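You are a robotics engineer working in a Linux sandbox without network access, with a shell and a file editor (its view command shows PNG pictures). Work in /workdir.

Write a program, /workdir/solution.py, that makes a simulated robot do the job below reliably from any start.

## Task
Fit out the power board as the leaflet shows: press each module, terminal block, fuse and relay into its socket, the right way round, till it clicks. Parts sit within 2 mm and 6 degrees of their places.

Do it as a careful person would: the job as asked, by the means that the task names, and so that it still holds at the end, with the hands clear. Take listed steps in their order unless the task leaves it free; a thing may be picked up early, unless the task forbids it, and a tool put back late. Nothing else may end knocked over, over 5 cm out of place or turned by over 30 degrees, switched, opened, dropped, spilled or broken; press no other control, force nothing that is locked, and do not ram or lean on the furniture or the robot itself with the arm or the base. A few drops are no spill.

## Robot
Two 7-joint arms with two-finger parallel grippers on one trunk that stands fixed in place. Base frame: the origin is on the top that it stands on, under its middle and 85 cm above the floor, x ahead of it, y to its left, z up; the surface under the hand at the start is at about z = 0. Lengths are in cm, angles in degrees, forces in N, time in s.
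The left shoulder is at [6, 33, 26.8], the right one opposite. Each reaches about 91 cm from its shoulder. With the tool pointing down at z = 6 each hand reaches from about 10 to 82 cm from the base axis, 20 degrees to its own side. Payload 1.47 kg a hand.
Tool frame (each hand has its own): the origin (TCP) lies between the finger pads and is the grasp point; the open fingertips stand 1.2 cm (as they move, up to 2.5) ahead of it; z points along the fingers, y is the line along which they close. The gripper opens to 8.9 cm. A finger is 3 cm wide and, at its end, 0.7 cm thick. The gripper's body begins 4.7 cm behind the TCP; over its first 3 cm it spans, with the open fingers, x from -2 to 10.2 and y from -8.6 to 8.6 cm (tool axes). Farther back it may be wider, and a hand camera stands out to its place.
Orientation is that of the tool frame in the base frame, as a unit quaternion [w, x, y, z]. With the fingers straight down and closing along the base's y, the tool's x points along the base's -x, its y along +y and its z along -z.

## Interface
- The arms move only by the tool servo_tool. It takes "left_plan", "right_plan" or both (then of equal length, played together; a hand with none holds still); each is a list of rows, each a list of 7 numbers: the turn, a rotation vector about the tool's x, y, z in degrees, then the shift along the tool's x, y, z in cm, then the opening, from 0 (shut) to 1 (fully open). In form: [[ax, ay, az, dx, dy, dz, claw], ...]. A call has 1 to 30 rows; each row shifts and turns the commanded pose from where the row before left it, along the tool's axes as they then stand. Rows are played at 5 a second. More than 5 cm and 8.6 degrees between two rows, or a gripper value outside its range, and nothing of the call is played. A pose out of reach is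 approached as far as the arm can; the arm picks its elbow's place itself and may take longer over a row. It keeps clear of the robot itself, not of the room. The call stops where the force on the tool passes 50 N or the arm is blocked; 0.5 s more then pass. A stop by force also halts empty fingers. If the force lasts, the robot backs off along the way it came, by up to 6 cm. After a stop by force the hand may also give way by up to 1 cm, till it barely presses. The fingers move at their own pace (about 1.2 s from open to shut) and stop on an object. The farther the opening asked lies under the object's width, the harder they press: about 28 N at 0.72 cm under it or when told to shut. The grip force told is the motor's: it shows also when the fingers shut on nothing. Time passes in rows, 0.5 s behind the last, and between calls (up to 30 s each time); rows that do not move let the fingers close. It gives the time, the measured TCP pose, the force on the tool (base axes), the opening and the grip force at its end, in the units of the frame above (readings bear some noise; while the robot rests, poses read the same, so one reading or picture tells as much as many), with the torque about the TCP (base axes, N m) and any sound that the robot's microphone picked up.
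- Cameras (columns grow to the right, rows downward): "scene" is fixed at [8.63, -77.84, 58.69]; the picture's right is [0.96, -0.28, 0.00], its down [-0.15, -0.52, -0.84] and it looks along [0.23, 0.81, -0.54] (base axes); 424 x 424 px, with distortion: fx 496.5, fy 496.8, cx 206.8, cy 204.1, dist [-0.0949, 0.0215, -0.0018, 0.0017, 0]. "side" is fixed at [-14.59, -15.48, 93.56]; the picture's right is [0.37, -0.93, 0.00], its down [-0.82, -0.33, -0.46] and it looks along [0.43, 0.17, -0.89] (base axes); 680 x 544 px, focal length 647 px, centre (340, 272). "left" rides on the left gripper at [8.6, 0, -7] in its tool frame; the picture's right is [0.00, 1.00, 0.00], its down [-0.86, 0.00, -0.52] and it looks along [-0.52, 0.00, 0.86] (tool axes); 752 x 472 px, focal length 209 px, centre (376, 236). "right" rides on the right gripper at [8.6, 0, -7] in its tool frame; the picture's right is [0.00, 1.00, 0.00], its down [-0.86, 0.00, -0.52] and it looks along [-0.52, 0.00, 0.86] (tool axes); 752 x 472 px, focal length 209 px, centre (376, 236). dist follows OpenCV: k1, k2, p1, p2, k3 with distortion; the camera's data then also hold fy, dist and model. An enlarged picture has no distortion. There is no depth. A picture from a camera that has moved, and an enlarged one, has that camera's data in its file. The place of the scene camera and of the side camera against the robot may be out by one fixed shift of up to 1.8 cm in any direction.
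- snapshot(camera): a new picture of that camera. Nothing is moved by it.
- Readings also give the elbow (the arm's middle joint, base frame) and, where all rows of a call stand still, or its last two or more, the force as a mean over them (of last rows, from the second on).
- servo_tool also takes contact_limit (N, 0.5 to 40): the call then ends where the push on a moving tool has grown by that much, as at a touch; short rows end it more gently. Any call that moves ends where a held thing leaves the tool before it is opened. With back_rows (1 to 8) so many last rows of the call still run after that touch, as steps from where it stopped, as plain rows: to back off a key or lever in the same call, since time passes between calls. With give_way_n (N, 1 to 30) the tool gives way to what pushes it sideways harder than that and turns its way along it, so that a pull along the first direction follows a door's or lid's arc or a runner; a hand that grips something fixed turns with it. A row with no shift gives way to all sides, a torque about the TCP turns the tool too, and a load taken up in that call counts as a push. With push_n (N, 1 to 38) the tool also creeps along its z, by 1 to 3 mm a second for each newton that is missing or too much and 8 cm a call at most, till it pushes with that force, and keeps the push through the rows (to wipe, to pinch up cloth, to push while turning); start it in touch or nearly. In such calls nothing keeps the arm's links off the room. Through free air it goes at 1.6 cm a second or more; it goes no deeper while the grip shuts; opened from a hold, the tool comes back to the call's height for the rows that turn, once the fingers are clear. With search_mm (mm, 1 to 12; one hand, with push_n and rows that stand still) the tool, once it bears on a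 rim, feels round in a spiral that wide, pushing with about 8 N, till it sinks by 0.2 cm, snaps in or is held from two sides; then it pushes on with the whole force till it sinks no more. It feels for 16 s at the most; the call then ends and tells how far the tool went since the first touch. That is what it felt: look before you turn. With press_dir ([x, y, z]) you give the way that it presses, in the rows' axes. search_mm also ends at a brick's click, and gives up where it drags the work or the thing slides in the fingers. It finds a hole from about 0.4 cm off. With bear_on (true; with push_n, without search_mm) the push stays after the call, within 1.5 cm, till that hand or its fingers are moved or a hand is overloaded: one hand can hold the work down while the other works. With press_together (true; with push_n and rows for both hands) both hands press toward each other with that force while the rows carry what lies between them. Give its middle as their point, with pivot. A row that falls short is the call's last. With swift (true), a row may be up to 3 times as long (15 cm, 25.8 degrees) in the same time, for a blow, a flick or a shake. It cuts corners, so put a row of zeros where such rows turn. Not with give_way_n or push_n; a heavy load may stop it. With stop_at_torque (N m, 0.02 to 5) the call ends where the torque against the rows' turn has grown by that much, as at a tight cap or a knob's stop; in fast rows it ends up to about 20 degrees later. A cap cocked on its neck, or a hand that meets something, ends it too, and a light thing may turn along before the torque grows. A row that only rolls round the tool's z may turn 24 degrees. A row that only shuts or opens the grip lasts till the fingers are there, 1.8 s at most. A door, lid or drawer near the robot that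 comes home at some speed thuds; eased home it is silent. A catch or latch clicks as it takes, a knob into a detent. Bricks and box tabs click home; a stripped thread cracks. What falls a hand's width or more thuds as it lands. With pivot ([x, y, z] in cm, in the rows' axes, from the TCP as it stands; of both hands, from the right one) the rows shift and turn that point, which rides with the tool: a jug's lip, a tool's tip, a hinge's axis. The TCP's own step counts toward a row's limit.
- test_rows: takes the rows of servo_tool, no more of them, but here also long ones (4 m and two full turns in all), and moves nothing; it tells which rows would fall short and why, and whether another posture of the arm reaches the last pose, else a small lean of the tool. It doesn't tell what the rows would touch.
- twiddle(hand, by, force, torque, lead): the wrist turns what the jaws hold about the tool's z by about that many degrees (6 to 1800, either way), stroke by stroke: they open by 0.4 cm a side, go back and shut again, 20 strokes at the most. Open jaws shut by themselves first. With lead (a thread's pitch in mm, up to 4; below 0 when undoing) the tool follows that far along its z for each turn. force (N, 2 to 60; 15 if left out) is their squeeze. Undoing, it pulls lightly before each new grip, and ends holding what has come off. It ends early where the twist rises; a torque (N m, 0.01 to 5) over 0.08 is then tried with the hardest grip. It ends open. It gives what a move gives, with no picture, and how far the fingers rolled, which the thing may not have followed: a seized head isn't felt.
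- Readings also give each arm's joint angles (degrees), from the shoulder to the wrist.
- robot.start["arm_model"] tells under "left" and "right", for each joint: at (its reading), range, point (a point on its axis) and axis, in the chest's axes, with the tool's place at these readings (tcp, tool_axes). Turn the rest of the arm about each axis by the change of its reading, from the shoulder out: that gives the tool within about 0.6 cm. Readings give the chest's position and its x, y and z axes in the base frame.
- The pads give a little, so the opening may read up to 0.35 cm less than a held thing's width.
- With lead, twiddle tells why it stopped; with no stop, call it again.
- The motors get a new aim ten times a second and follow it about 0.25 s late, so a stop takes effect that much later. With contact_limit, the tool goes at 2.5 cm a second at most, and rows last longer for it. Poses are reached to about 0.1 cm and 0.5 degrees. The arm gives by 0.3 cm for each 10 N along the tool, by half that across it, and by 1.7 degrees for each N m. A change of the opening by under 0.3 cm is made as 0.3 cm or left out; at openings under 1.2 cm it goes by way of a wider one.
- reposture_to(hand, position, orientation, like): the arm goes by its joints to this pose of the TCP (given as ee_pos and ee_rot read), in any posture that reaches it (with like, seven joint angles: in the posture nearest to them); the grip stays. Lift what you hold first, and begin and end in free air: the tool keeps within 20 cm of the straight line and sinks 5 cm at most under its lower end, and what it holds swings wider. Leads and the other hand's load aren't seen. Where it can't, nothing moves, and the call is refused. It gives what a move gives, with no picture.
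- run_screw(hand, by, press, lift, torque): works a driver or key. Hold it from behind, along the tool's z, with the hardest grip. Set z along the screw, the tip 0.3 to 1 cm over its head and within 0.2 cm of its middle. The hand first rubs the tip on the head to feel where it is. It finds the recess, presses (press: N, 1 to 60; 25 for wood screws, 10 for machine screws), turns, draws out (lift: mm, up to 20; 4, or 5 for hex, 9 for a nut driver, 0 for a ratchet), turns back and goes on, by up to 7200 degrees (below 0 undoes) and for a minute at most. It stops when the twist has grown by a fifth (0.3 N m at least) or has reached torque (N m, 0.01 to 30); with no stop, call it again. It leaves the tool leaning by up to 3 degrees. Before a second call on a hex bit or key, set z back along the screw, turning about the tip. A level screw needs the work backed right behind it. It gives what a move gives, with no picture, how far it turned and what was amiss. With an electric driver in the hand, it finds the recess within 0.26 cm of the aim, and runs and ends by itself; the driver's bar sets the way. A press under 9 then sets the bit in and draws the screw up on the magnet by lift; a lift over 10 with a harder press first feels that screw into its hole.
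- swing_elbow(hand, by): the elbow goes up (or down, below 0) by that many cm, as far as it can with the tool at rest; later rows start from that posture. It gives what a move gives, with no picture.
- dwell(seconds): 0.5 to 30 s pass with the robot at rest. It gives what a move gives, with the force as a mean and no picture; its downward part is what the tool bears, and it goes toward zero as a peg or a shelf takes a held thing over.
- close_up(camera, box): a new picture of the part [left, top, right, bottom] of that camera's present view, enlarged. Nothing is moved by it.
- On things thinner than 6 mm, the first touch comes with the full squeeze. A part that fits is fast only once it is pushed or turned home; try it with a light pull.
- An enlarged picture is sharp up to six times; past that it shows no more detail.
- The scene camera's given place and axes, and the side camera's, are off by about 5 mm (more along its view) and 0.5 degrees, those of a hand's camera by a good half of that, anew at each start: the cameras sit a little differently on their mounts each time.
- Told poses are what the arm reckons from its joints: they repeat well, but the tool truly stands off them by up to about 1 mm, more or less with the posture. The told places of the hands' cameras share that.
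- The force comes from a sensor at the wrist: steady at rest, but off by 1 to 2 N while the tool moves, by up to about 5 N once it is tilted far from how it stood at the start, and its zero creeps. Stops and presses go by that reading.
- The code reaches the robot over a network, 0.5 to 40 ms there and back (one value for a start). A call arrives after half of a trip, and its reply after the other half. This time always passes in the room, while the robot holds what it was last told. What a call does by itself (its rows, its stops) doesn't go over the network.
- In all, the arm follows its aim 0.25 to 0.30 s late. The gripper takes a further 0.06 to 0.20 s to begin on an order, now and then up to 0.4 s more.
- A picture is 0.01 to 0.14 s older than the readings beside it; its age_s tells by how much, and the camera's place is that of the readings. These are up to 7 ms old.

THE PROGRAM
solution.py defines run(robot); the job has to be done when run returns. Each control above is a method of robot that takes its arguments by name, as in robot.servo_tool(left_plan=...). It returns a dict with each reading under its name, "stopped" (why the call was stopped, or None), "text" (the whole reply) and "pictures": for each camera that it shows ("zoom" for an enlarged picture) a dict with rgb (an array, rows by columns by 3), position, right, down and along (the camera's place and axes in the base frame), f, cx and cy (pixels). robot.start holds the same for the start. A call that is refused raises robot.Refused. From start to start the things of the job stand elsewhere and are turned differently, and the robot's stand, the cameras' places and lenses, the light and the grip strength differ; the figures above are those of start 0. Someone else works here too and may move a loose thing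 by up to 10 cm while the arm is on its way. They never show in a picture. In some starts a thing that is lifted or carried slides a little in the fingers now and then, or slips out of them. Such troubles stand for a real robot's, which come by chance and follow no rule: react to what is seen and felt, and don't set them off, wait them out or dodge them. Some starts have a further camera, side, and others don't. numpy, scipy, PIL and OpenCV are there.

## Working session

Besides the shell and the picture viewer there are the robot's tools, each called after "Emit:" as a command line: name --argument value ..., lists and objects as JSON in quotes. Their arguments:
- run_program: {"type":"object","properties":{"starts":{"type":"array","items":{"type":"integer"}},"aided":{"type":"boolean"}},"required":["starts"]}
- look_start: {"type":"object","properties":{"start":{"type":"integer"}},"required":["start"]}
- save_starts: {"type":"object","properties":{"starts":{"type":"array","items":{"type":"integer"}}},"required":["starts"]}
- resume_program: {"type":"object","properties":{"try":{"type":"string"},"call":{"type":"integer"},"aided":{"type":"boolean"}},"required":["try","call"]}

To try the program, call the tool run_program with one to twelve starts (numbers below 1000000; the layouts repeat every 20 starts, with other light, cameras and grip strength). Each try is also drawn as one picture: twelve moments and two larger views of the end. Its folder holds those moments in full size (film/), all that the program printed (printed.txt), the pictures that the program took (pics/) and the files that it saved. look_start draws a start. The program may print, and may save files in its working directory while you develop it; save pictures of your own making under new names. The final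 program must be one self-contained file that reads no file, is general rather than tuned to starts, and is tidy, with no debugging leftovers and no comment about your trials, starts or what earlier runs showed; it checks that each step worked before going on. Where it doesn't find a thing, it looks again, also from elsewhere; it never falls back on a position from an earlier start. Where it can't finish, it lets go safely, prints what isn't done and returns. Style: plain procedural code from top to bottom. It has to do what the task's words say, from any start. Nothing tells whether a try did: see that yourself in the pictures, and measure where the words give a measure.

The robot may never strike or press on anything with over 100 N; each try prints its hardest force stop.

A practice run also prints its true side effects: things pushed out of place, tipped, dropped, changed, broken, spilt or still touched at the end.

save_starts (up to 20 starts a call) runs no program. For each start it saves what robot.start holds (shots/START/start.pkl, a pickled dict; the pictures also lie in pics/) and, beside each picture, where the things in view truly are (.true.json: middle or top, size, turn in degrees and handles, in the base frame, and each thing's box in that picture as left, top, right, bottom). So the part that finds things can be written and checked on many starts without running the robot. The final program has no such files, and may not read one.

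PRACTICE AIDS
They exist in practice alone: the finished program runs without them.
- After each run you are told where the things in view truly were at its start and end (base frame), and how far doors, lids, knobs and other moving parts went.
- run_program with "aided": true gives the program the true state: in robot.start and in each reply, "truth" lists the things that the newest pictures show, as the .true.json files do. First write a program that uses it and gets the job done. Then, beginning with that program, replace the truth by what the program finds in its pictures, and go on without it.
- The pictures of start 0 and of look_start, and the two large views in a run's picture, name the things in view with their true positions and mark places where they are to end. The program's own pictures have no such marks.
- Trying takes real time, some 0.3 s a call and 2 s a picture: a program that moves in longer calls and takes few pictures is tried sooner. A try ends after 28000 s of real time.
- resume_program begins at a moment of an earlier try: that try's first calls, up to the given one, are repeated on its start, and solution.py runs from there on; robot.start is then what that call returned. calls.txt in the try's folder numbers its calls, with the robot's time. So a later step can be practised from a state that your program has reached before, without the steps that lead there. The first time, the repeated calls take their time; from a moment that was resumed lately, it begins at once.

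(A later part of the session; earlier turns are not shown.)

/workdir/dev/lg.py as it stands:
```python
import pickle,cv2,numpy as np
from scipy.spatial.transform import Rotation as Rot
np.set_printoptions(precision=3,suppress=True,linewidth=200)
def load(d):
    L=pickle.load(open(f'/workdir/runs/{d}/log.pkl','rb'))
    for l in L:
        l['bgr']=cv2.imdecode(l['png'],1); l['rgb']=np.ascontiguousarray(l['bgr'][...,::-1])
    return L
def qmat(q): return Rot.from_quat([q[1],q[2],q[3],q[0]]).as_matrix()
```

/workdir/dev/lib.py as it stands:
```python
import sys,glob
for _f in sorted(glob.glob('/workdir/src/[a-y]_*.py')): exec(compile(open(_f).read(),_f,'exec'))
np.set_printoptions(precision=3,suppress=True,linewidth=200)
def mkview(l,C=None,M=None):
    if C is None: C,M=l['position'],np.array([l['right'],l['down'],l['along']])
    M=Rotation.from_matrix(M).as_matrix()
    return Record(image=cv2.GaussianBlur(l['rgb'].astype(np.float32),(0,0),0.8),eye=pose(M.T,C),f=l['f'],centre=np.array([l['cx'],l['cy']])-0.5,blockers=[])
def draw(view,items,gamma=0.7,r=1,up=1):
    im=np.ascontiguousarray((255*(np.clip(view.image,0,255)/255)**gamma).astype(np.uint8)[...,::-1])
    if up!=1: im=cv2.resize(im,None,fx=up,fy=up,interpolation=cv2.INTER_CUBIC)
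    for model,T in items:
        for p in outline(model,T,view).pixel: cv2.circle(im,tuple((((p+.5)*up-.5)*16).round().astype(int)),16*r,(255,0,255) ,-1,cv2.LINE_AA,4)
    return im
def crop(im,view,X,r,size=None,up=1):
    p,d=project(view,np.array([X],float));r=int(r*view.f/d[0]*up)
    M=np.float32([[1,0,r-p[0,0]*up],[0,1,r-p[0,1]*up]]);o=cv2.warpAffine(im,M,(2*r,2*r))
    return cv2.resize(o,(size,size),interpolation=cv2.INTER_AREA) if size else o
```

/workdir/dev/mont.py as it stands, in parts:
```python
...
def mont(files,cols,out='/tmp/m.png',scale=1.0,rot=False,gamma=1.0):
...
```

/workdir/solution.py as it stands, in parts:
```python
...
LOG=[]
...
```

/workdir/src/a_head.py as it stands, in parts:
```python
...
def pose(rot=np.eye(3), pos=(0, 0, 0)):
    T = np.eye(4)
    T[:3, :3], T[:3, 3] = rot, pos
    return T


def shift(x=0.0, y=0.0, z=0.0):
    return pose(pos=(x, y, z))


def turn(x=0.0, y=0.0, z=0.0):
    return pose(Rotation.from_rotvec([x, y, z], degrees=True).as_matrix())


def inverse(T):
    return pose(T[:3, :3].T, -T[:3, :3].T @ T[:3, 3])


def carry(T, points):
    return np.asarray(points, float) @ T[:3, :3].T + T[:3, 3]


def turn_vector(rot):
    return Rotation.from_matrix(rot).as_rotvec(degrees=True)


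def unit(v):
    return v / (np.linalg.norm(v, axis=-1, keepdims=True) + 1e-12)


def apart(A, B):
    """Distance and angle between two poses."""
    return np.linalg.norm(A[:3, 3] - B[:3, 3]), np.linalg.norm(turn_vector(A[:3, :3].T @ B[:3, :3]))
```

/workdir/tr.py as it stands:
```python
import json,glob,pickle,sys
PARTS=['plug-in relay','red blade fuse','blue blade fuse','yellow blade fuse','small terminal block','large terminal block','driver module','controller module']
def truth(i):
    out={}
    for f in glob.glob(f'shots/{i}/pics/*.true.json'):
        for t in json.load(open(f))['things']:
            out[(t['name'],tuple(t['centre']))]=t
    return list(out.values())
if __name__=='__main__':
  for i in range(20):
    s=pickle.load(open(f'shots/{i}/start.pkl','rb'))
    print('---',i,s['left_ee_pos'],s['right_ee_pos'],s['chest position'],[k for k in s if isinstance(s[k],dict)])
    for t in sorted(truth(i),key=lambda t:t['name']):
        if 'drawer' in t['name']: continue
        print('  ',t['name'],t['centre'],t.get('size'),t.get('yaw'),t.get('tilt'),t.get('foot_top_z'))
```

View /workdir/start0/pics/000_side.png

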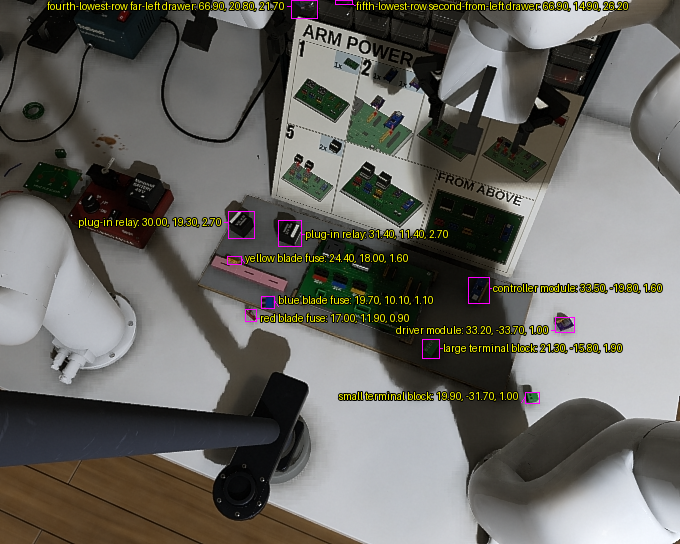

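View /workdir/start0/pics/000_scene.png

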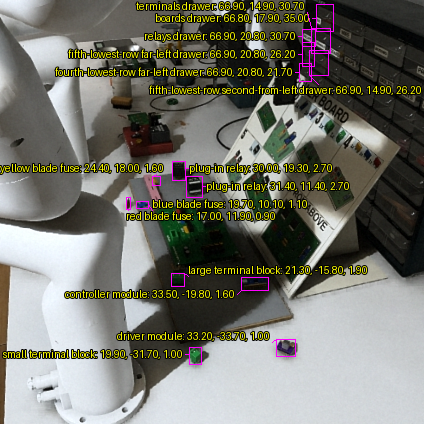

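```bash
cd /workdir; python3 -c "
import pickle,pprint
s=pickle.load(open('shots/0/start.pkl','rb'))
for h in ('left','right'):
    print(h); pprint.pprint(s['arm_model'][h],width=200)
print({k:v for k,v in s.items() if k not in('pictures','arm_model','text')})
for i in range(20):
    s=pickle.load(open(f'shots/{i}/start.pkl','rb')); print(i,list(s['pictures']),s['left_joint angles'],s['right_joint angles'])
"; python3 tr.py | grep -e '^---' -e leaflet -e tester -e 'power board' -e 'mat' -e foam| cut -c1-100 | head -40
```

```text
left
{'at': [71.42, -28.33, -41.22, 121.72, -18.43, 80.83, -143.21],
 'axis': [[0.0, 0.0, -1.0], [0.9479, 0.3187, 0.0], [0.1512, -0.4498, -0.8802], [0.5281, 0.7895, -0.3127], [-0.7903, 0.5917, 0.1591], [0.5992, 0.8006, -0.0007], [0.0002, 0.0007, 1.0]],
 'point': [[6.0, 33.0, 0.0], [6.0, 33.0, 0.0], [1.57, 46.18, 25.79], [5.96, 43.99, 27.67], [35.43, 24.99, 29.47], [35.43, 24.99, 29.47], [41.51, 20.43, 19.78]],
 'range': [[-175.0, 175.0], [-116.0, 118.0], [-175.0, 175.0], [-3.0, 181.0], [-175.0, 175.0], [-95.0, 178.0], [-175.0, 175.0]],
 'slides': [False, False, False, False, False, False, False],
 'tcp': [41.51, 20.42, 4.8],
 'tool_axes': [[-1.0, 0.0004, 0.0002], [0.0004, 1.0, -0.0007], [-0.0002, -0.0007, -1.0]]}
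right
{'at': [56.44, -21.98, -18.76, 120.14, -7.01, 80.84, -139.88],
 'axis': [[0.0, 0.0, 1.0], [-0.8333, 0.5528, 0.0], [-0.2069, -0.3118, 0.9273], [-0.6241, 0.772, 0.1204], [0.7555, 0.6356, -0.1592], [-0.6438, 0.7652, -0.0002], [0.0001, -0.0002, -1.0]],
 'point': [[6.0, -33.0, 0.0], [6.0, -33.0, 0.0], [-0.06, -42.14, 27.17], [3.89, -39.23, 29.03], [31.31, -17.4, 31.18], [31.31, -17.4, 31.18], [37.13, -12.51, 21.48]],
 'range': [[-175.0, 175.0], [-116.0, 118.0], [-175.0, 175.0], [-3.0, 181.0], [-175.0, 175.0], [-95.0, 178.0], [-175.0, 175.0]],
 'slides': [False, False, False, False, False, False, False],
 'tcp': [37.13, -12.51, 6.5],
 'tool_axes': [[-1.0, 0.0007, -0.0001], [0.0007, 1.0, -0.0002], [0.0001, -0.0002, -1.0]]}
{'stopped': None, 't': 0.0, 'left_ee_pos': [41.52, 20.42, 31.6], 'left_ee_rot': [0.0, 0.0, 1.0, 0.0], 'left_wrist_force': [0.0, 0.0, 0.0], 'left_ft_torque': [0.0, 0.0, 0.0], 'left_opening': 8.89, 'left_gripper_force': 0.1, 'left_joint angles': [71.4, -28.3, -41.2, 121.7, -18.4, 80.8, -143.2], 'left_elbow': [5.99, 44.01, 54.51], 'right_ee_pos': [37.15, -12.53, 33.3], 'right_ee_rot': [0.0, 0.001, 1.0, 0.0], 'right_wrist_force': [0.0, 0.0, 0.0], 'right_ft_torque': [0.0, 0.0, 0.0], 'right_opening': 8.89, 'right_gripper_force': 0.1, 'right_joint angles': [56.4, -22.0, -18.8, 120.1, -7.0, 80.8, -139.9], 'right_elbow': [3.89, -39.19, 55.78], 'chest position': [0.02, 0.01, 26.8], 'chest axes': [[1.0, -0.0002, 0.0], [0.0002, 1.0, 0.0], [0.0, 0.0, 1.0]]}
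0 ['scene', 'right', 'left', 'side'] [71.4, -28.3, -41.2, 121.7, -18.4, 80.8, -143.2] [56.4, -22.0, -18.8, 120.1, -7.0, 80.8, -139.9]
1 ['scene', 'right', 'left', 'side'] [51.0, -33.2, -17.5, 127.0, -9.5, 85.1, -143.0] [56.8, -22.2, -19.0, 118.6, -7.1, 82.5, -139.9]
2 ['scene', 'right', 'left', 'side'] [35.5, -10.2, 4.0, 112.8, 0.8, 77.3, -140.8] [61.7, -44.1, -42.7, 130.3, -28.3, 85.7, -149.6]
3 ['scene', 'right', 'left', 'side'] [64.8, -33.1, -26.2, 123.7, -14.0, 86.8, -137.0] [66.4, -17.5, -37.7, 122.8, -11.2, 71.5, -146.4]
4 ['scene', 'right', 'left', 'side'] [45.5, -33.3, -26.3, 133.7, -14.4, 77.2, -153.7] [36.4, -9.9, 3.2, 118.2, 0.6, 71.8, -140.6]
5 ['scene', 'right', 'left', 'side'] [-44.7, -21.7, 17.6, 122.7, 6.7, 78.2, 150.3] [30.4, 9.4, 10.7, 93.0, -1.8, 77.7, -138.6]
6 ['scene', 'right', 'left', 'side'] [70.6, -30.8, -41.1, 123.9, -19.9, 80.9, -142.9] [66.6, -15.1, -37.9, 123.4, -9.9, 68.9, -146.7]
7 ['scene', 'right', 'left', 'side'] [75.5, -35.4, -56.1, 128.8, -29.9, 75.0, -146.5] [60.4, -26.9, -22.6, 121.6, -10.1, 83.5, -138.8]
8 ['scene', 'right', 'left', 'side'] [23.8, -23.1, -12.2, 131.1, -5.0, 71.6, -165.9] [48.5, -15.9, -10.6, 122.4, -3.0, 73.2, -140.8]
9 ['scene', 'right', 'left', 'side'] [93.3, -52.3, -64.3, 125.2, -45.6, 85.8, -134.3] [34.7, -10.2, 4.7, 116.8, 0.9, 73.4, -140.9]
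10 ['scene', 'right', 'left', 'side'] [71.5, -28.5, -43.1, 127.3, -19.7, 75.2, -142.7] [58.2, -23.5, -20.2, 118.3, -8.1, 84.1, -139.8]
11 ['scene', 'right', 'left', 'side'] [-55.6, -40.2, 30.8, 124.9, 19.3, 90.9, 149.2] [32.9, 11.7, 9.8, 92.3, -2.0, 76.2, -137.0]
12 ['scene', 'right', 'left', 'side'] [-91.6, 47.6, 110.8, 118.0, -43.8, 85.0, -147.5] [42.7, -12.8, -4.0, 111.2, -1.0, 81.7, -141.1]
13 ['scene', 'right', 'left', 'side'] [49.0, -16.5, -11.0, 117.9, -3.2, 78.2, -140.9] [78.5, -35.6, -46.4, 125.0, -25.2, 82.1, -138.2]
14 ['scene', 'right', 'left', 'side'] [107.8, -30.0, -90.5, 107.0, -31.2, 75.1, -153.9] [48.6, -16.4, -11.1, 123.1, -3.3, 73.0, -141.0]
15 ['scene', 'right', 'left', 'side'] [68.9, -36.5, -40.0, 126.3, -22.6, 83.8, -142.6] [54.5, -23.0, -18.0, 125.5, -7.0, 76.5, -140.6]
16 ['scene', 'right', 'left', 'side'] [70.1, -33.7, -42.8, 130.2, -22.7, 76.9, -142.1] [55.2, -20.7, -17.5, 120.8, -6.2, 79.1, -140.1]
17 ['scene', 'right', 'left', 'side'] [45.9, -10.9, -6.1, 119.2, -1.2, 71.6, -139.7] [71.0, -48.6, -39.3, 127.2, -28.6, 94.0, -139.2]
18 ['scene', 'right', 'left', 'side'] [73.5, -20.5, -48.4, 119.4, -15.7, 75.1, -148.9] [85.6, -25.2, -52.0, 120.5, -20.3, 76.5, -138.5]
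19 ['scene', 'right', 'left', 'side'] [38.6, -19.0, -15.1, 121.1, -5.0, 77.3, -154.7] [77.1, -36.5, -44.1, 122.4, -24.6, 86.0, -138.8]
--- 0 [41.52, 20.42, 31.6] [37.15, -12.53, 33.3] [0.02, 0.01, 26.8] ['pictures', 'arm_model']
--- 1 [34.38, 18.68, 34.03] [37.06, -12.7, 34.31] [-0.02, 0.0, 26.78] ['pictures', 'arm_model']
   power board leaflet [48.1, -0.7, 13.3] [42.0, 19.3, 26.5] -90.0 0 [0.0, 26.5]
--- 2 [38.75, 5.56, 32.03] [39.06, -32.0, 30.1] [0.0, 0.01, 26.79] ['pictures', 'arm_model']
--- 3 [35.02, 17.4, 34.83] [43.25, -16.53, 27.69] [-0.0, -0.02, 26.8] ['pictures', 'arm_model']
--- 4 [38.23, 26.1, 28.92] [38.73, -5.67, 28.52] [-0.02, -0.0, 26.79] ['pictures', 'arm_model']
   power board leaflet [42.8, -3.0, 13.3] [42.0, 19.3, 26.5] -90.0 0 [0.0, 26.5]
--- 5 [40.29, 47.82, 31.69] [46.28, 0.86, 30.48] [-0.01, -0.01, 26.78] ['pictures', 'arm_model']
--- 6 [40.97, 21.53, 31.07] [43.61, -15.51, 26.29] [0.0, 0.0, 26.79] ['pictures', 'arm_model']
   power board leaflet [47.8, -3.0, 13.3] [42.0, 19.3, 26.5] -90.0 0 [0.0, 26.5]
--- 7 [44.06, 28.04, 25.31] [36.23, -14.76, 34.26] [-0.01, -0.02, 26.8] ['pictures', 'arm_model']
--- 8 [41.68, 27.0, 27.58] [38.02, -9.31, 29.25] [-0.0, 0.02, 26.82] ['pictures', 'arm_model']
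   power board leaflet [48.0, -1.0, 13.3] [42.0, 19.3, 26.5] -90.0 0 [0.0, 26.5]
--- 9 [45.42, 28.16, 24.78] [38.78, -5.71, 29.56] [0.0, -0.01, 26.79] ['pictures', 'arm_model']
   power board leaflet [47.8, -3.0, 13.3] [42.0, 19.3, 26.5] -90.0 0 [0.0, 26.5]
--- 10 [41.48, 20.48, 28.0] [36.78, -13.38, 34.99] [-0.01, 0.01, 26.8] ['pictures', 'arm_model']
--- 11 [36.66, 37.88, 35.3] [46.22, 2.61, 29.16] [-0.0, 0.01, 26.8] ['pictures', 'arm_model']
--- 12 [48.82, 35.32, 25.89] [38.45, -7.62, 34.48] [-0.0, 0.02, 26.8] ['pictures', 'arm_model']
--- 13 [37.98, 9.58, 32.33] [40.81, -21.83, 30.3] [0.0, 0.0, 26.81] ['pictures', 'arm_model']
   power board leaflet [47.8, -13.0, 13.3] [42.0, 19.3, 26.5] -90.0 0 [0.0, 26.5]
--- 14 [55.37, 30.32, 25.1] [38.03, -9.76, 29.12] [0.02, 0.0, 26.8] ['pictures', 'arm_model']
--- 15 [39.53, 24.03, 31.45] [36.88, -13.03, 30.6] [0.03, -0.01, 26.8] ['pictures', 'arm_model']
   power board leaflet [47.8, -3.0, 13.3] [42.0, 19.3, 26.5] -90.0 0 [0.0, 26.5]
--- 16 [40.33, 22.67, 27.81] [37.35, -11.82, 32.39] [-0.01, 0.01, 26.81] ['pictures', 'arm_model']
   power board leaflet [47.8, -3.0, 13.3] [42.0, 19.3, 26.5] -90.0 0 [0.0, 26.5]
--- 17 [38.67, 6.23, 28.45] [36.6, -28.36, 33.46] [0.02, -0.0, 26.81] ['pictures', 'arm_model']
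--- 18 [45.36, 20.59, 29.2] [43.18, -16.74, 29.13] [-0.02, 0.0, 26.82] ['pictures', 'arm_model']
--- 19 [42.07, 19.37, 31.47] [40.39, -22.59, 32.53] [0.01, -0.0, 26.8] ['pictures', 'arm_model']
```

```bash
cd /workdir; cat > src/d_arm.py <<'EOF'


# ---------------------------------------------------------------- the arms' geometry

HANDS = ("left", "right")
OTHER = {"left": "right", "right": "left"}
SIDE = {"left": 1, "right": -1}
DOWN = turn(y=180)
UPPER_ARM, FOREARM, WRIST_TO_TOOL = np.array([5.25, 0, 29.3]), np.array([-7.75, 0, 34.25]), np.array([-7.6, 0, 24.67])
JOINT_LOW = np.array([-175, -116, -175, -3, -175, -95, -175.0])
JOINT_HIGH = np.array([175, 118, 175, 181, 175, 178, 175.0])


def about_y(angles):
    c, s, o = np.cos(np.radians(angles)), np.sin(np.radians(angles)), np.zeros(np.shape(angles))
    return np.stack([c, o, s, o, o + 1, o, -s, o, c], -1).reshape(np.shape(angles) + (3, 3))


def about_z(angles):
    c, s, o = np.cos(np.radians(angles)), np.sin(np.radians(angles)), np.zeros(np.shape(angles))
    return np.stack([c, -s, o, s, c, o, o, o, o + 1], -1).reshape(np.shape(angles) + (3, 3))


def arctan(y, x):
    return np.degrees(np.arctan2(y, x))


def link_frames(arm, postures):
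    """Axes and origins of the seven links for each posture; the last pair is the tool's."""
    q = np.atleast_2d(postures) * arm.signs
    axes = [about_z(q[:, 0])]
    for k in range(1, 7):
        axes.append(axes[-1] @ (about_y if k % 2 else about_z)(q[:, k]))
    axes[6] = axes[6] * [-1, -1, 1]
    shoulder = np.broadcast_to(arm.shoulder, (len(q), 3))
    elbow = shoulder + axes[2] @ UPPER_ARM
    wrist = elbow + axes[3] @ FOREARM
    return axes, [shoulder, shoulder, elbow, elbow, wrist, wrist, wrist + axes[5] @ WRIST_TO_TOOL]


def postures_for(arm, T, last_joint=np.arange(-172, 173, 4.0)):
    """All postures that put the tool at T, solved in closed form for each setting of the last joint."""
    hand_axes = (T[:3, :3] * [-1, -1, 1]) @ about_z(-last_joint)
    wrist = T[:3, 3] - arm.shoulder - hand_axes @ WRIST_TO_TOOL
    upper, fore = np.linalg.norm(UPPER_ARM), np.linalg.norm(FOREARM)
    bend = ((wrist ** 2).sum(1) - upper ** 2 - fore ** 2) / (2 * upper * fore)
    elbow = np.degrees(np.arccos(np.clip(bend, -1, 1))) + arctan(*UPPER_ARM[::2]) - arctan(*FOREARM[::2])
    lean = arctan(*(UPPER_ARM + about_y(elbow) @ FOREARM).T[::2])
    line, hinge = unit(wrist), hand_axes[:, :, 1]
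    along = (line * hinge).sum(1)
    swivel = -along / (np.tan(np.radians(elbow - lean)) * np.sqrt(1 - along ** 2) + 1e-9)
    across = unit(hinge - along[:, None] * line)
    possible = (abs(bend) < 0.97) & (abs(swivel) < 1)
    found = []
    for way in (1, -1):
        side = swivel[:, None] * across + way * np.sqrt(np.maximum(1 - swivel ** 2, 0))[:, None] * np.cross(line, across)
        A = np.stack([side, np.cross(line, side), line], -1) @ about_y(-lean)
        B = (A @ about_y(elbow)).transpose(0, 2, 1) @ hand_axes
        for sign in (1, -1):
            found.append(np.stack([arctan(sign * A[:, 1, 2], sign * A[:, 0, 2]), sign * arctan(np.hypot(A[:, 0, 2], A[:, 1, 2]), A[:, 2, 2]),
                                   arctan(sign * A[:, 2, 1], -sign * A[:, 2, 0]), elbow, arctan(-B[:, 0, 1], B[:, 1, 1]),
                                   arctan(-B[:, 2, 0], B[:, 2, 2]), last_joint], 1)[possible])
    found = np.concatenate(found) * arm.signs
    return found[((found > JOINT_LOW + 4) & (found < JOINT_HIGH - 4)).all(1)]
EOF
cat > dev/t_ik.py <<'EOF'
from lib import *
import pickle,time
s=pickle.load(open('/workdir/shots/12/start.pkl','rb'))
for h in HANDS:
    m=s['arm_model'][h]
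    arm=Record(shoulder=np.array(m['point'][1])+s['chest position'],signs=np.array([m['axis'][0][2],1]*4)[:7])
    q=np.array(s[h+'_joint angles']);a,o=link_frames(arm,q);T=pose(a[6][0],o[6][0]);print(T,s[h+'_ee_pos'],o[2],s[h+'_elbow'])
    t=time.time();P=postures_for(arm,T);print(time.time()-t,len(P),P[abs(P-q).max(1).argmin()],q)
    a,o=link_frames(arm,P);print(abs(a[6]-T[:3,:3]).max(),abs(o[6]-T[:3,3]).max())
EOF
cd dev; python3 t_ik.py; cat e4.py | head -50
```

```text
[[-1.    -0.001  0.001 48.857]
 [-0.001  1.    -0.002 35.358]
 [-0.001 -0.002 -1.    25.936]
 [ 0.     0.     0.     1.   ]] [48.82, 35.32, 25.89] [[10.337 53.529 47.934]] [10.3, 53.51, 47.9]
0.0008485317230224609 82 [ -92.052   46.78   110.725  118.091  -43.153   84.43  -148.   ] [ -91.6   47.6  110.8  118.   -43.8   85.  -147.5]
4.761887485889293e-10 5.1110262688780494e-09
[[-1.    -0.001 -0.001 38.442]
 [-0.001  1.    -0.003 -7.571]
 [ 0.001 -0.003 -1.    34.49 ]
 [ 0.     0.     0.     1.   ]] [38.45, -7.62, 34.48] [[  5.231 -34.188  56.532]] [5.18, -34.18, 56.5]
0.0005946159362792969 62 [  48.892  -12.961   -9.407  111.192   -2.226   81.737 -140.   ] [  42.7  -12.8   -4.   111.2   -1.    81.7 -141.1]
4.982673321250047e-10 9.64052304652796e-09
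def tip(w): return 1.2+1.3*(1-(w/8.9)**2)
def grip(h,w):
    S['grip'][h]=w/8.89
    S['last']=S['r'].servo_tool(**{h+'_plan':[[0,0,0,0,0,0,w/8.89]]*2}); return S['last']
def touch(h,d=3,lim=2):
    n=int(d/0.2)
    S['last']=S['r'].servo_tool(**{h+'_plan':[[0,0,0,0,0,0.2,S['grip'][h]]]*n},contact_limit=lim); return S['last']
def show(A,B,tag,rolls=(0,90,180),dys=(4,10)):
    s=1 if A=='right' else -1
    X=np.array([24,-13-2*s,19.])
    R0=Rx(90*s)@DOWN
    go(A,[24,X[1]-6*s,22],DOWN); go(A,X-R0[:,2]*2.5,R0)
    for roll in rolls:
        go(A,X-R0[:,2]*2.5,R0@Rz(roll*s))
        for dy in dys:
            go(B,X+[8.6-4,dy*s,4 if dy<8 else 0],DOWN); settle(); rec(tag,B,X,half=2.5)
            LOG[-1]['holder']=A
        if roll==0: rec(tag+'_own',A,X,half=2.5); LOG[-1]['holder']=A
    go(B,[28,-13+28*s,28],DOWN); go(A,X-R0[:,2]*2.5,R0@Rz(90*s)); go(A,X-R0[:,2]*2.5,R0); go(A,[24,X[1]-6*s,22],DOWN)
def run(robot):
    init(robot)
    B=np.array([27.8,-13,2.1])
    go('right',[30,-40,30],DOWN)
    for h,s in(('left',1),('right',-1)):
        for yaw,tx,ty in((0,0,0),(0,0,30),(0,30,10),(0,-30,10),(90*s,0,10),(180*s,0,30),(90*s,0,30),(0,0,0)):
            R=Rz(yaw)@DOWN@Rx(tx)@Ry(ty); go(h,cam_pose(h,B,22,R),R); settle(); rec('board',h,B,half=6)
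        go(h,[28,-13+28*s,28],DOWN)
    for h,xy in(('right',[24,-33]),('left',[28,8])):
      go(h,[*xy,10],DOWN)
      for w in (8.89,6,4,3,2,1.2,0):
        go(h,[*xy,0.9+tip(w)+0.8],DOWN); grip(h,w); r=touch(h,2); z=r[h+'_ee_pos'];f=r[h+'_wrist_force']
        print(h,w,r[h+'_opening'],z,f,r['stopped'],r['text'][-200:] if w==0 else '')
        go(h,[*xy,0.9+tip(w)+1.5],DOWN)
      go(h,[*xy,20],DOWN)
    go('left',[28,15,28],DOWN)
    grip('right',2.0); show('right','left','fingers',rolls=(0,90),dys=(4,10))
    for h,n,X,yaw,w,ztip in(('right','large',[23,-27.8],5-90,1.5,2.2),('right','small',[17.3,-27.1],17-90,1.5,1.3),('right','driver',[33.4,-33.4],-85,1.6,1.7),('right','ctrl',[31.2,-27.8],-6,1.8,1.65),('left','red',[23,4.8],90,.5,2.4),('left','relay',[27.1,18.6],35,2.8,2.4)):
        o='left' if h=='right' else 'right'
        if n=='small': w=1.5; yaw=17; 
        if n=='large': yaw=5; w=2.2
        if n=='red': go('right',[28,-41,28],DOWN)
        R=Rz(yaw)@DOWN; X=np.array(X)+([.12,0] if h=='right' else [0,0])
        go(h,[*X,12],R,g=(w+1.2)/8.89); go(h,[*X,ztip+tip(w)],R,step=2); r=grip(h,0); print(n,r[h+'_opening'],r[h+'_gripper_force'])
        go(h,[*X,14],R,step=2)
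        show(h,o,n)
        go(h,[*X,12],R); go(h,[*X,ztip+tip(w)+.05],R,step=2); grip(h,w+1.2); go(h,[*X,14],R)
    save()
```

```bash
cd /workdir; cat > dev/xbase.py <<'EOF'
import pickle,time
np.set_printoptions(precision=2,suppress=True,linewidth=200)
MOUNT=pose(Rotation.from_matrix(np.array([[0,1,0],[-0.8557,0,-0.5175],[-0.5175,0,0.8557]]).T).as_matrix(),[8.6,0,-7.03])
J=Record(); LOG=[]
def xinit(robot):
    J.r=robot; J.now=robot.start; J.arm={}; J.claw={}
    for h in HANDS:
        m=robot.start['arm_model'][h]
        J.arm[h]=Record(shoulder=np.array(m['point'][1])+[0,0,26.8],signs=np.array([m['axis'][0][2],1]*4)[:7]); J.claw[h]=1.0
def xtool(h):
    q=J.now[h+'_ee_rot']; return pose(Rotation.from_quat([*q[1:],q[0]]).as_matrix(),J.now[h+'_ee_pos'])
def xrows(A,B,claw,step=4.0):
    d,a=apart(A,B); n=int(max(1,np.ceil(d/step),np.ceil(a/8))); rv=turn_vector(A[:3,:3].T@B[:3,:3])/n; R=A[:3,:3]; rows=[]
    for i in range(n):
        rows.append([float(v) for v in (*rv,*(R.T@(B[:3,3]-A[:3,3])/n),claw)]); R=R@turn(*rv)[:3,:3]
    return rows
def xglide(h,T,step=4.0,**kw):
    rows=xrows(xtool(h),T,J.claw[h],step)
    for i in range(0,len(rows),30): J.now=J.r.servo_tool(**{h+'_plan':rows[i:i+30]},**kw)
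    return J.now
def xgrip(h,w):
    J.claw[h]=min(1,w/8.89); J.now=J.r.servo_tool(**{h+'_plan':[[0,0,0,0,0,0,J.claw[h]]]}); return J.now
def xbest(h,T):
    P=postures_for(J.arm[h],T)
    if not len(P): return None
    a,o=link_frames(J.arm[h],P); q=np.array(J.now[h+'_joint angles'])
    margin=np.minimum(P-JOINT_LOW,JOINT_HIGH-P)
    return P[(-o[2][:,2]+abs(P-q).max(1)*0.05+np.maximum(0,25-margin).sum(1)*.5).argmin()]
def xtravel(h,T,verbose=True):
    q=xbest(h,T); t=J.now['t']; q0=np.array(J.now[h+'_joint angles'])
    if q is None: print('no ik',h,T[:3,3]); return False
    r=Rotation.from_matrix(T[:3,:3]).as_quat()
    try: J.now=J.r.reposture_to(hand=h,position=[float(v) for v in T[:3,3]],orientation=[float(v) for v in (r[3],*r[:3])],like=[float(v) for v in q])
    except J.r.Refused as e: print('refused',h,T[:3,3],q,e); return False
    if verbose: print(h,'dt %.1f'%(J.now['t']-t),'maxdq %.0f'%abs(q-q0).max(),'err',np.array(apart(xtool(h),T)),'qerr',np.array(J.now[h+'_joint angles'])-q,J.now['stopped'])
    return True
def xrec(tag,cam,X=None,half=None,**extra):
    if X is None: p=J.r.snapshot(camera=cam)['pictures'][cam]
    else:
        E=xtool(cam)@MOUNT; q=carry(inverse(E),X); u=376+209*q[0]/q[2]; v=236+209*q[1]/q[2]
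        z=min(6,max(1,236/(209*half/q[2]))); w,hh=376/z,236/z; u=np.clip(u,w,752-w); v=np.clip(v,hh,472-hh)
        p=J.r.close_up(camera=cam,box=[float(u-w),float(v-hh),float(u+w),float(v+hh)])['pictures']['zoom']
    d={k:v for k,v in p.items() if k!='rgb'}; d['png']=cv2.imencode('.png',p['rgb'][...,::-1])[1]
    d.update(tag=tag,hand=cam,X=X,state={k:v for k,v in J.now.items() if k not in('pictures','text')},**extra); LOG.append(d); return d
def xsettle(): J.now=J.r.dwell(seconds=0.5)
def xsave(): pickle.dump(LOG,open('log.pkl','wb'))
def frame(z,x,p):
    z=unit(np.array(z,float)); x=np.array(x,float); x=unit(x-x@z*z); return pose(np.array([x,np.cross(z,x),z]).T,p)
EOF
cat > dev/x1.py <<'EOF'
def run(robot):
    xinit(robot)
    xtravel('left',shift(30,20,25)@DOWN); print(J.now['text'][:900])
    xtravel('right',shift(30,-35,25)@DOWN)
    xtravel('right',shift(30,-35,20)@turn(z=-180)@DOWN)
    xtravel('right',shift(30,-35,23)@turn(z=-180)@DOWN)
    # right hand horizontal, seen by the left
    for xdir,name in(((1,0,0),'flat'),((0,0,-1),'side')):
        T=frame((0,1,0),xdir,(30,-2,16))
        xtravel('right',T)
        for w in(8.89,3,0):
            xgrip('right',w); 
            if w==8.89: xtravel('left',frame((0,0,-1),(0,-1,0),(30,4,28))@turn(y=15)@shift(0,0,0)); xgrip('left',0)
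            xsettle(); xrec(name,'left',carry(T,(0,0,-6)),9)
        xrec(name,'left')
        xtravel('left',frame((0,0,-1),(1,0,0),(34,10,24))); xsettle(); xrec(name,'left',carry(T,(0,0,-6)),12)
        xtravel('left',shift(30,25,28)@DOWN)
        xrec(name,'scene');
        if 'side' in robot.start['pictures']: xrec(name,'side')
    xtravel('right',shift(30,-35,25)@DOWN)
    # the pole and the bases
    for h in HANDS:
        for p,yaw in(((24,16*SIDE[h],14),180*SIDE[h]),((28,0,20),180*SIDE[h]),((14,14*SIDE[h],12),90*SIDE[h])):
            if xtravel(h,shift(*p)@turn(z=yaw)@DOWN@turn(y=-15)): xsettle(); xrec('pole',h)
        xtravel(h,shift(30,30*SIDE[h],25)@DOWN)
    # hand to hand
    F=frame((0,-1,1),(0,1,1),(26,2,14))
    xgrip('left',1.83); xgrip('right',1.3)
    P=F@frame((-1,0,0),(0,0,-1),(-0.2+2.5,0,0.5-1.6)); K=F@frame((0,0,-1),(0,1,0),(0,0,0.7+2.5))
    if K[0,0]>0: K=K@turn(z=180)
    xtravel('left',P); xtravel('right',K@shift(z=-6))
    print(robot.test_rows(right_plan=xrows(xtool('right'),K,J.claw['right'],1))['text'][:600])
    xrec('h2h','right',F[:3,3],3)
    r=xglide('right',K,1,contact_limit=3); print(r['stopped'],apart(xtool('right'),K),apart(xtool('left'),P),r['text'][:400]); xsettle()
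    xrec('h2h','right',F[:3,3],3); xrec('h2h','left',F[:3,3],3); xrec('h2h','scene')
    if 'side' in robot.start['pictures']: xrec('h2h','side')
    r=xglide('right',K@shift(z=1),.2,contact_limit=2); print(r['stopped'],(inverse(K)@xtool('right'))[:3,3],r['text'][:200])
    xglide('right',K@shift(z=-6)); xsave()
EOF
cat > mk.sh <<'EOF'
#!/bin/bash
# usage: mk.sh [dev files to append]
cd /workdir; cat src/[a-z]_*.py > solution.py; for f in "$@"; do echo >> solution.py; cat dev/$f >> solution.py; done; python3 -m py_compile solution.py && wc -l solution.py
EOF
chmod +x mk.sh; ./mk.sh xbase.py x1.py
```

```text
471 solution.py
```

Emit:
run_program --starts '[2]' --aided true

```text
start 2: the program ran to its end; ended at 102 s after 77 calls; force stops 0; side effects: none; picture: runs/007_start2/film.png
truly, at the start (base frame, cm): plug-in relay middle [27.1, 18.6, 1.8], turned 125.0 degrees; plug-in relay middle [30.7, 2.7, 2.7], turned -57.0 degrees; red blade fuse middle [23.0, 4.8, 2.2], turned -90.0 degrees; blue blade fuse middle [17.5, 0.2, 0.2], turned 154.0 degrees; yellow blade fuse middle [18.8, 13.1, 0.2], turned -171.0 degrees; small terminal block middle [17.3, -27.1, 1.0], turned 107.0 degrees; large terminal block middle [23.0, -27.8, 1.9], turned -85.0 degrees; driver module middle [33.4, -33.4, 1.9], turned -175.0 degrees; controller module middle [31.2, -27.8, 1.6], turned -96.0 degrees; fifth-lowest-row far-right drawer middle [66.4, -30.9, 26.2], slid to 0.4 (shut 0.0, open 11.8); motors drawer middle [66.8, -30.9, 30.7], slid to 0.0 (shut 0.0, open 11.8); terminals drawer middle [66.9, 4.9, 30.7], slid to 0.0 (shut 0.0, open 11.8); boards drawer middle [66.8, 7.9, 35.0], slid to 0.0 (shut 0.0, open 11.8); proto drawer middle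 [66.8, -27.9, 35.0], slid to 0.0 (shut 0.0, open 11.8); relays drawer middle [66.9, 10.8, 30.7], slid to 0.0 (shut 0.0, open 11.8); nuts drawer middle [66.8, -24.9, 30.7], slid to 0.0 (shut 0.0, open 11.8)
truly, at the end (base frame, cm): plug-in relay middle [27.1, 18.6, 1.8], turned 125.0 degrees; plug-in relay middle [32.6, 8.3, 2.7], turned -58.0 degrees; red blade fuse middle [23.0, 4.8, 2.2], turned -90.0 degrees; blue blade fuse middle [17.5, 0.2, 0.2], turned 154.0 degrees; yellow blade fuse middle [18.8, 13.1, 0.2], turned -171.0 degrees; small terminal block middle [17.3, -27.1, 1.0], turned 107.0 degrees; large terminal block middle [23.0, -27.8, 1.9], turned -85.0 degrees; driver module middle [33.4, -33.4, 1.9], turned -175.0 degrees; controller module middle [31.2, -27.8, 1.6], turned -96.0 degrees; power board middle [27.8, -13.0, 2.1], turned -90.0 degrees; grey project board middle [27.8, -13.0, 1.0], turned -90.0 degrees; battery pack middle [29.1, 26.2, 4.6], turned -90.0 degrees; sweep button middle [23.7, 25.8, 3.3], slid to -0.0 (shut 0.0, open 0.3); power board leaflet middle [50.9, 1.1, 13.3], turned -90.0 degrees; servo tester switch middle [23.7, 29.4, 3.2], turned to -12.0 degrees (shut -12.0, open 12.0); servo tester middle [26.5, 30.0, 3.5], turned -90.0 degrees
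truly, parts that move: fifth-lowest-row far-right drawer slides from 0 (shut) to 118 (open) mm: 4 at the start, 4 to 4 on the way, 4 at the end; motors drawer slides from 0 (shut) to 118 (open) mm: 0 at the start, 0 to 0 on the way, 0 at the end; terminals drawer slides from 0 (shut) to 118 (open) mm: 0 at the start, 0 to 0 on the way, 0 at the end; boards drawer slides from 0 (shut) to 118 (open) mm: 0 at the start, 0 to 0 on the way, 0 at the end; proto drawer slides from 0 (shut) to 118 (open) mm: 0 at the start, 0 to 0 on the way, 0 at the end; relays drawer slides from 0 (shut) to 118 (open) mm: 0 at the start, 0 to 0 on the way, 0 at the end; nuts drawer slides from 0 (shut) to 118 (open) mm: 0 at the start, 0 to 0 on the way, 0 at the end; servo horn turns from -92 (shut) to 92 (open) degrees: -0 at the start, -0 to -0 on the way, -0 at the end
0.26] qerr [-1.37  0.03  1.29 -0.2   0.33  0.2  -0.2 ] None
left dt 4.4 maxdq 184 err [0.08 0.28] qerr [ 0.84 -0.07 -0.84 -0.1  -0.36  0.2   0.2 ] None
right dt 2.7 maxdq 92 err [0.04 0.23] qerr [-0.8   0.17  0.7  -0.08 -0.34  0.1   0.  ] None
left dt 2.5 maxdq 92 err [0.02 0.23] qerr [ 0.58  0.21 -0.63 -0.13 -0.2   0.19  0.1 ] None
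left dt 2.7 maxdq 92 err [0.05 0.11] qerr [-0.87 -0.17  0.69  0.1   0.43 -0.1  -0.5 ] None
left dt 4.4 maxdq 184 err [0.01 0.16] qerr [ 0.64 -0.17 -0.54  0.   -0.36  0.1   0.4 ] None
right dt 4.4 maxdq 159 err [0.08 0.26] qerr [ 4.58  2.74 -1.74  0.36 -2.76 -1.44  4.1 ] None
left dt 4.1 maxdq 172 err [0.04 0.24] qerr [-1.3  -0.11  1.1  -0.07  0.66  0.28 -0.7 ] None
left dt 1.5 maxdq 31 err [0.04 0.17] qerr [-2.17  0.11  2.11 -0.19  0.12  0.2  -0.2 ] None
left dt 1.9 maxdq 52 err [0.06 0.05] qerr [-2.38  0.28  2.46  0.09  1.33 -0.33 -1.2 ] None
left dt 3.8 maxdq 143 err [0.07 0.28] qerr [-3.65  2.51  1.15  0.4   2.38 -1.16 -3.6 ] None
right dt 4.0 maxdq 138 err [0.07 0.06] qerr [-0.2  -0.21  0.3   0.13  0.16  0.08 -0.1 ] None
right dt 1.5 maxdq 31 err [0.03 0.21] qerr [-2.67  0.01  2.61 -0.09  0.32  0.1  -0.3 ] None
right dt 1.9 maxdq 52 err [0.05 0.29] qerr [-2.38  0.18  2.76  0.19  1.43 -0.23 -1.2 ] None
right dt 3.6 maxdq 143 err [0.07 0.34] qerr [-3.35  2.51  0.95  0.5   2.28 -1.16 -3.3 ] None
left dt 2.8 maxdq 104 err [0.04 0.12] qerr [-0.33  0.15  0.41  0.04  0.08 -0.03 -0.1 ] None
right dt 1.7 maxdq 47 err [0.08 0.42] qerr [-7.02  2.2   6.65 -0.01  1.25 -2.39 -0.3 ] None
every row is in reach
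None (np.float64(0.10257449913293351), np.float64(0.4218495048536633)) (np.float64(0.020789319064394136), np.float64(0.11799059552921566)) t: 98.8
left_ee_pos: [26.01, 4.39, 14.86]
left_ee_rot: [0.271, 0.654, 0.653, -0.27]
left_wrist_force: [-0.8, -0.3, -0.8]
left_ft_torque: [-0.06, -0.1, 0.11]
left_opening: 1.8
left_gripper_force: 0.0
left_joint angles: [103.4, -17.4, -86.3, 155.9, -113.0, -28.1, -136.1]
left_elbow: [12.99, 39.97, 54.91]
right_ee_pos: [26.03, -0.25, 16.36]
right_ee_rot: [0.001, -0.001, 0.923, 0.386]
right_wrist_forc
stopped in row 4 (right hand): the force on the tool changed by as much as was asked (hand on the other arm); the commanded pose now lies on the row's line, as far along as the tool got [-0.07  0.04  0.29] t: 101.4
left_ee_pos: [26.04, 4.42, 14.82]
left_ee_rot: [0.271, 0.654, 0.653, -0.27]
left_wrist_force: [-0.9, -0.3, -1.0]
left_ft_torque: [-0.04, -0.11, 0.1]
left_opening: 1.8
left_gripper_force: 0.0
```

```bash
cd /workdir; head -30 runs/007_start2/printed.txt | cut -c1-260; cd dev; python3 -c "
from lg import *; from mont import mont
L=load('007_start2')
for i,l in enumerate(L): print(i,l['tag'],l['hand'],l['rgb'].shape)
mont([L[i]['bgr'] for i in (0,2,4,7,9,11)],2,gamma=.7)
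"
```

```text
left dt 1.5 maxdq 35 err [0.05 0.16] qerr [ 1.2  -0.18 -0.91  0.11 -0.69  0.06  0.6 ] None
t: 1.5
left_ee_pos: [29.96, 20.01, 24.97]
left_ee_rot: [0.001, 0.001, 1.0, 0.0]
left_wrist_force: [-0.2, -0.1, 0.3]
left_ft_torque: [0.0, -0.01, 0.0]
left_opening: 8.88
left_gripper_force: 0.2
left_joint angles: [36.0, -41.5, -6.0, 148.3, -4.2, 73.1, -147.4]
left_elbow: [-6.21, 42.61, 52.19]
right_ee_pos: [39.06, -31.97, 30.1]
right_ee_rot: [0.001, 0.0, 1.0, -0.001]
right_wrist_force: [-0.1, -0.1, -0.1]
right_ft_torque: [0.01, -0.01, 0.0]
right_opening: 8.88
right_gripper_force: 0.1
right_joint angles: [61.7, -44.1, -42.7, 130.3, -28.3, 85.7, -149.6]
right_elbow: [0.8, -50.2, 50.51]
chest position: [0.0, 0.01, 26.79]
chest axes: [[1.0, 0.0001, 0.0], [-0.0001, 1.0, 0.0], [0.0, 0.0, 1.0]]
right dt 1.3 maxdq 20 err [0.06 0.16] qerr [-0.35  0.34  0.3   0.01  0.31 -0.1  -0.3 ] None
right dt 6.9 maxdq 179 err [0.06 0.34] qerr [-1.6  -1.05  0.62 -0.15  1.19  0.7  -1.8 ] None
right dt 1.0 maxdq 6 err [0.05 0.28] qerr [ 3.44  3.32 -0.84  0.52 -2.5  -1.65  3.6 ] None
right dt 3.7 maxdq 151 err [0.   0.14] qerr [ 3.07 -0.37 -3.07 -0.11  0.06  0.78  0.  ] None
left dt 2.5 maxdq 92 err [0.05 0.23] qerr [-0.82 -0.09  0.77 -0.03  0.3   0.09  0.  ] None
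left dt 2.7 maxdq 92 err [0.01 0.26] qerr [-1.37  0.03  1.29 -0.2   0.33  0.2  -0.2 ] None
left dt 4.4 maxdq 184 err [0.08 0.28] qerr [ 0.84 -0.07 -0.84 -0.1  -0.36  0.2   0.2 ] None
right dt 2.7 maxdq 92 err [0.04 0.23] qerr [-0.8   0.17  0.7  -0.08 -0.34  0.1   0.  ] None
left dt 2.5 maxdq 92 err [0.02 0.23] qerr [ 0.58  0.21 -0.63 -0.13 -0.2   0.19  0.1 ] None
left dt 2.7 maxdq 92 err [0.05 0.11] qerr [-0.87 -0.17  0.69  0.1   0.43 -0.1  -0.5 ] None
0 flat left (472, 752, 3)
1 flat left (472, 752, 3)
2 flat left (472, 752, 3)
3 flat left (472, 752, 3)
4 flat left (472, 752, 3)
5 flat scene (424, 424, 3)
6 flat side (544, 680, 3)
7 side left (472, 752, 3)
8 side left (472, 752, 3)
9 side left (472, 752, 3)
10 side left (472, 752, 3)
11 side left (472, 752, 3)
12 side scene (424, 424, 3)
13 side side (544, 680, 3)
14 pole left (472, 752, 3)
15 pole left (472, 752, 3)
16 pole left (472, 752, 3)
17 pole right (472, 752, 3)
18 pole right (472, 752, 3)
19 pole right (472, 752, 3)
20 h2h right (472, 752, 3)
21 h2h right (472, 752, 3)
22 h2h left (472, 752, 3)
23 h2h scene (424, 424, 3)
24 h2h side (544, 680, 3)
```

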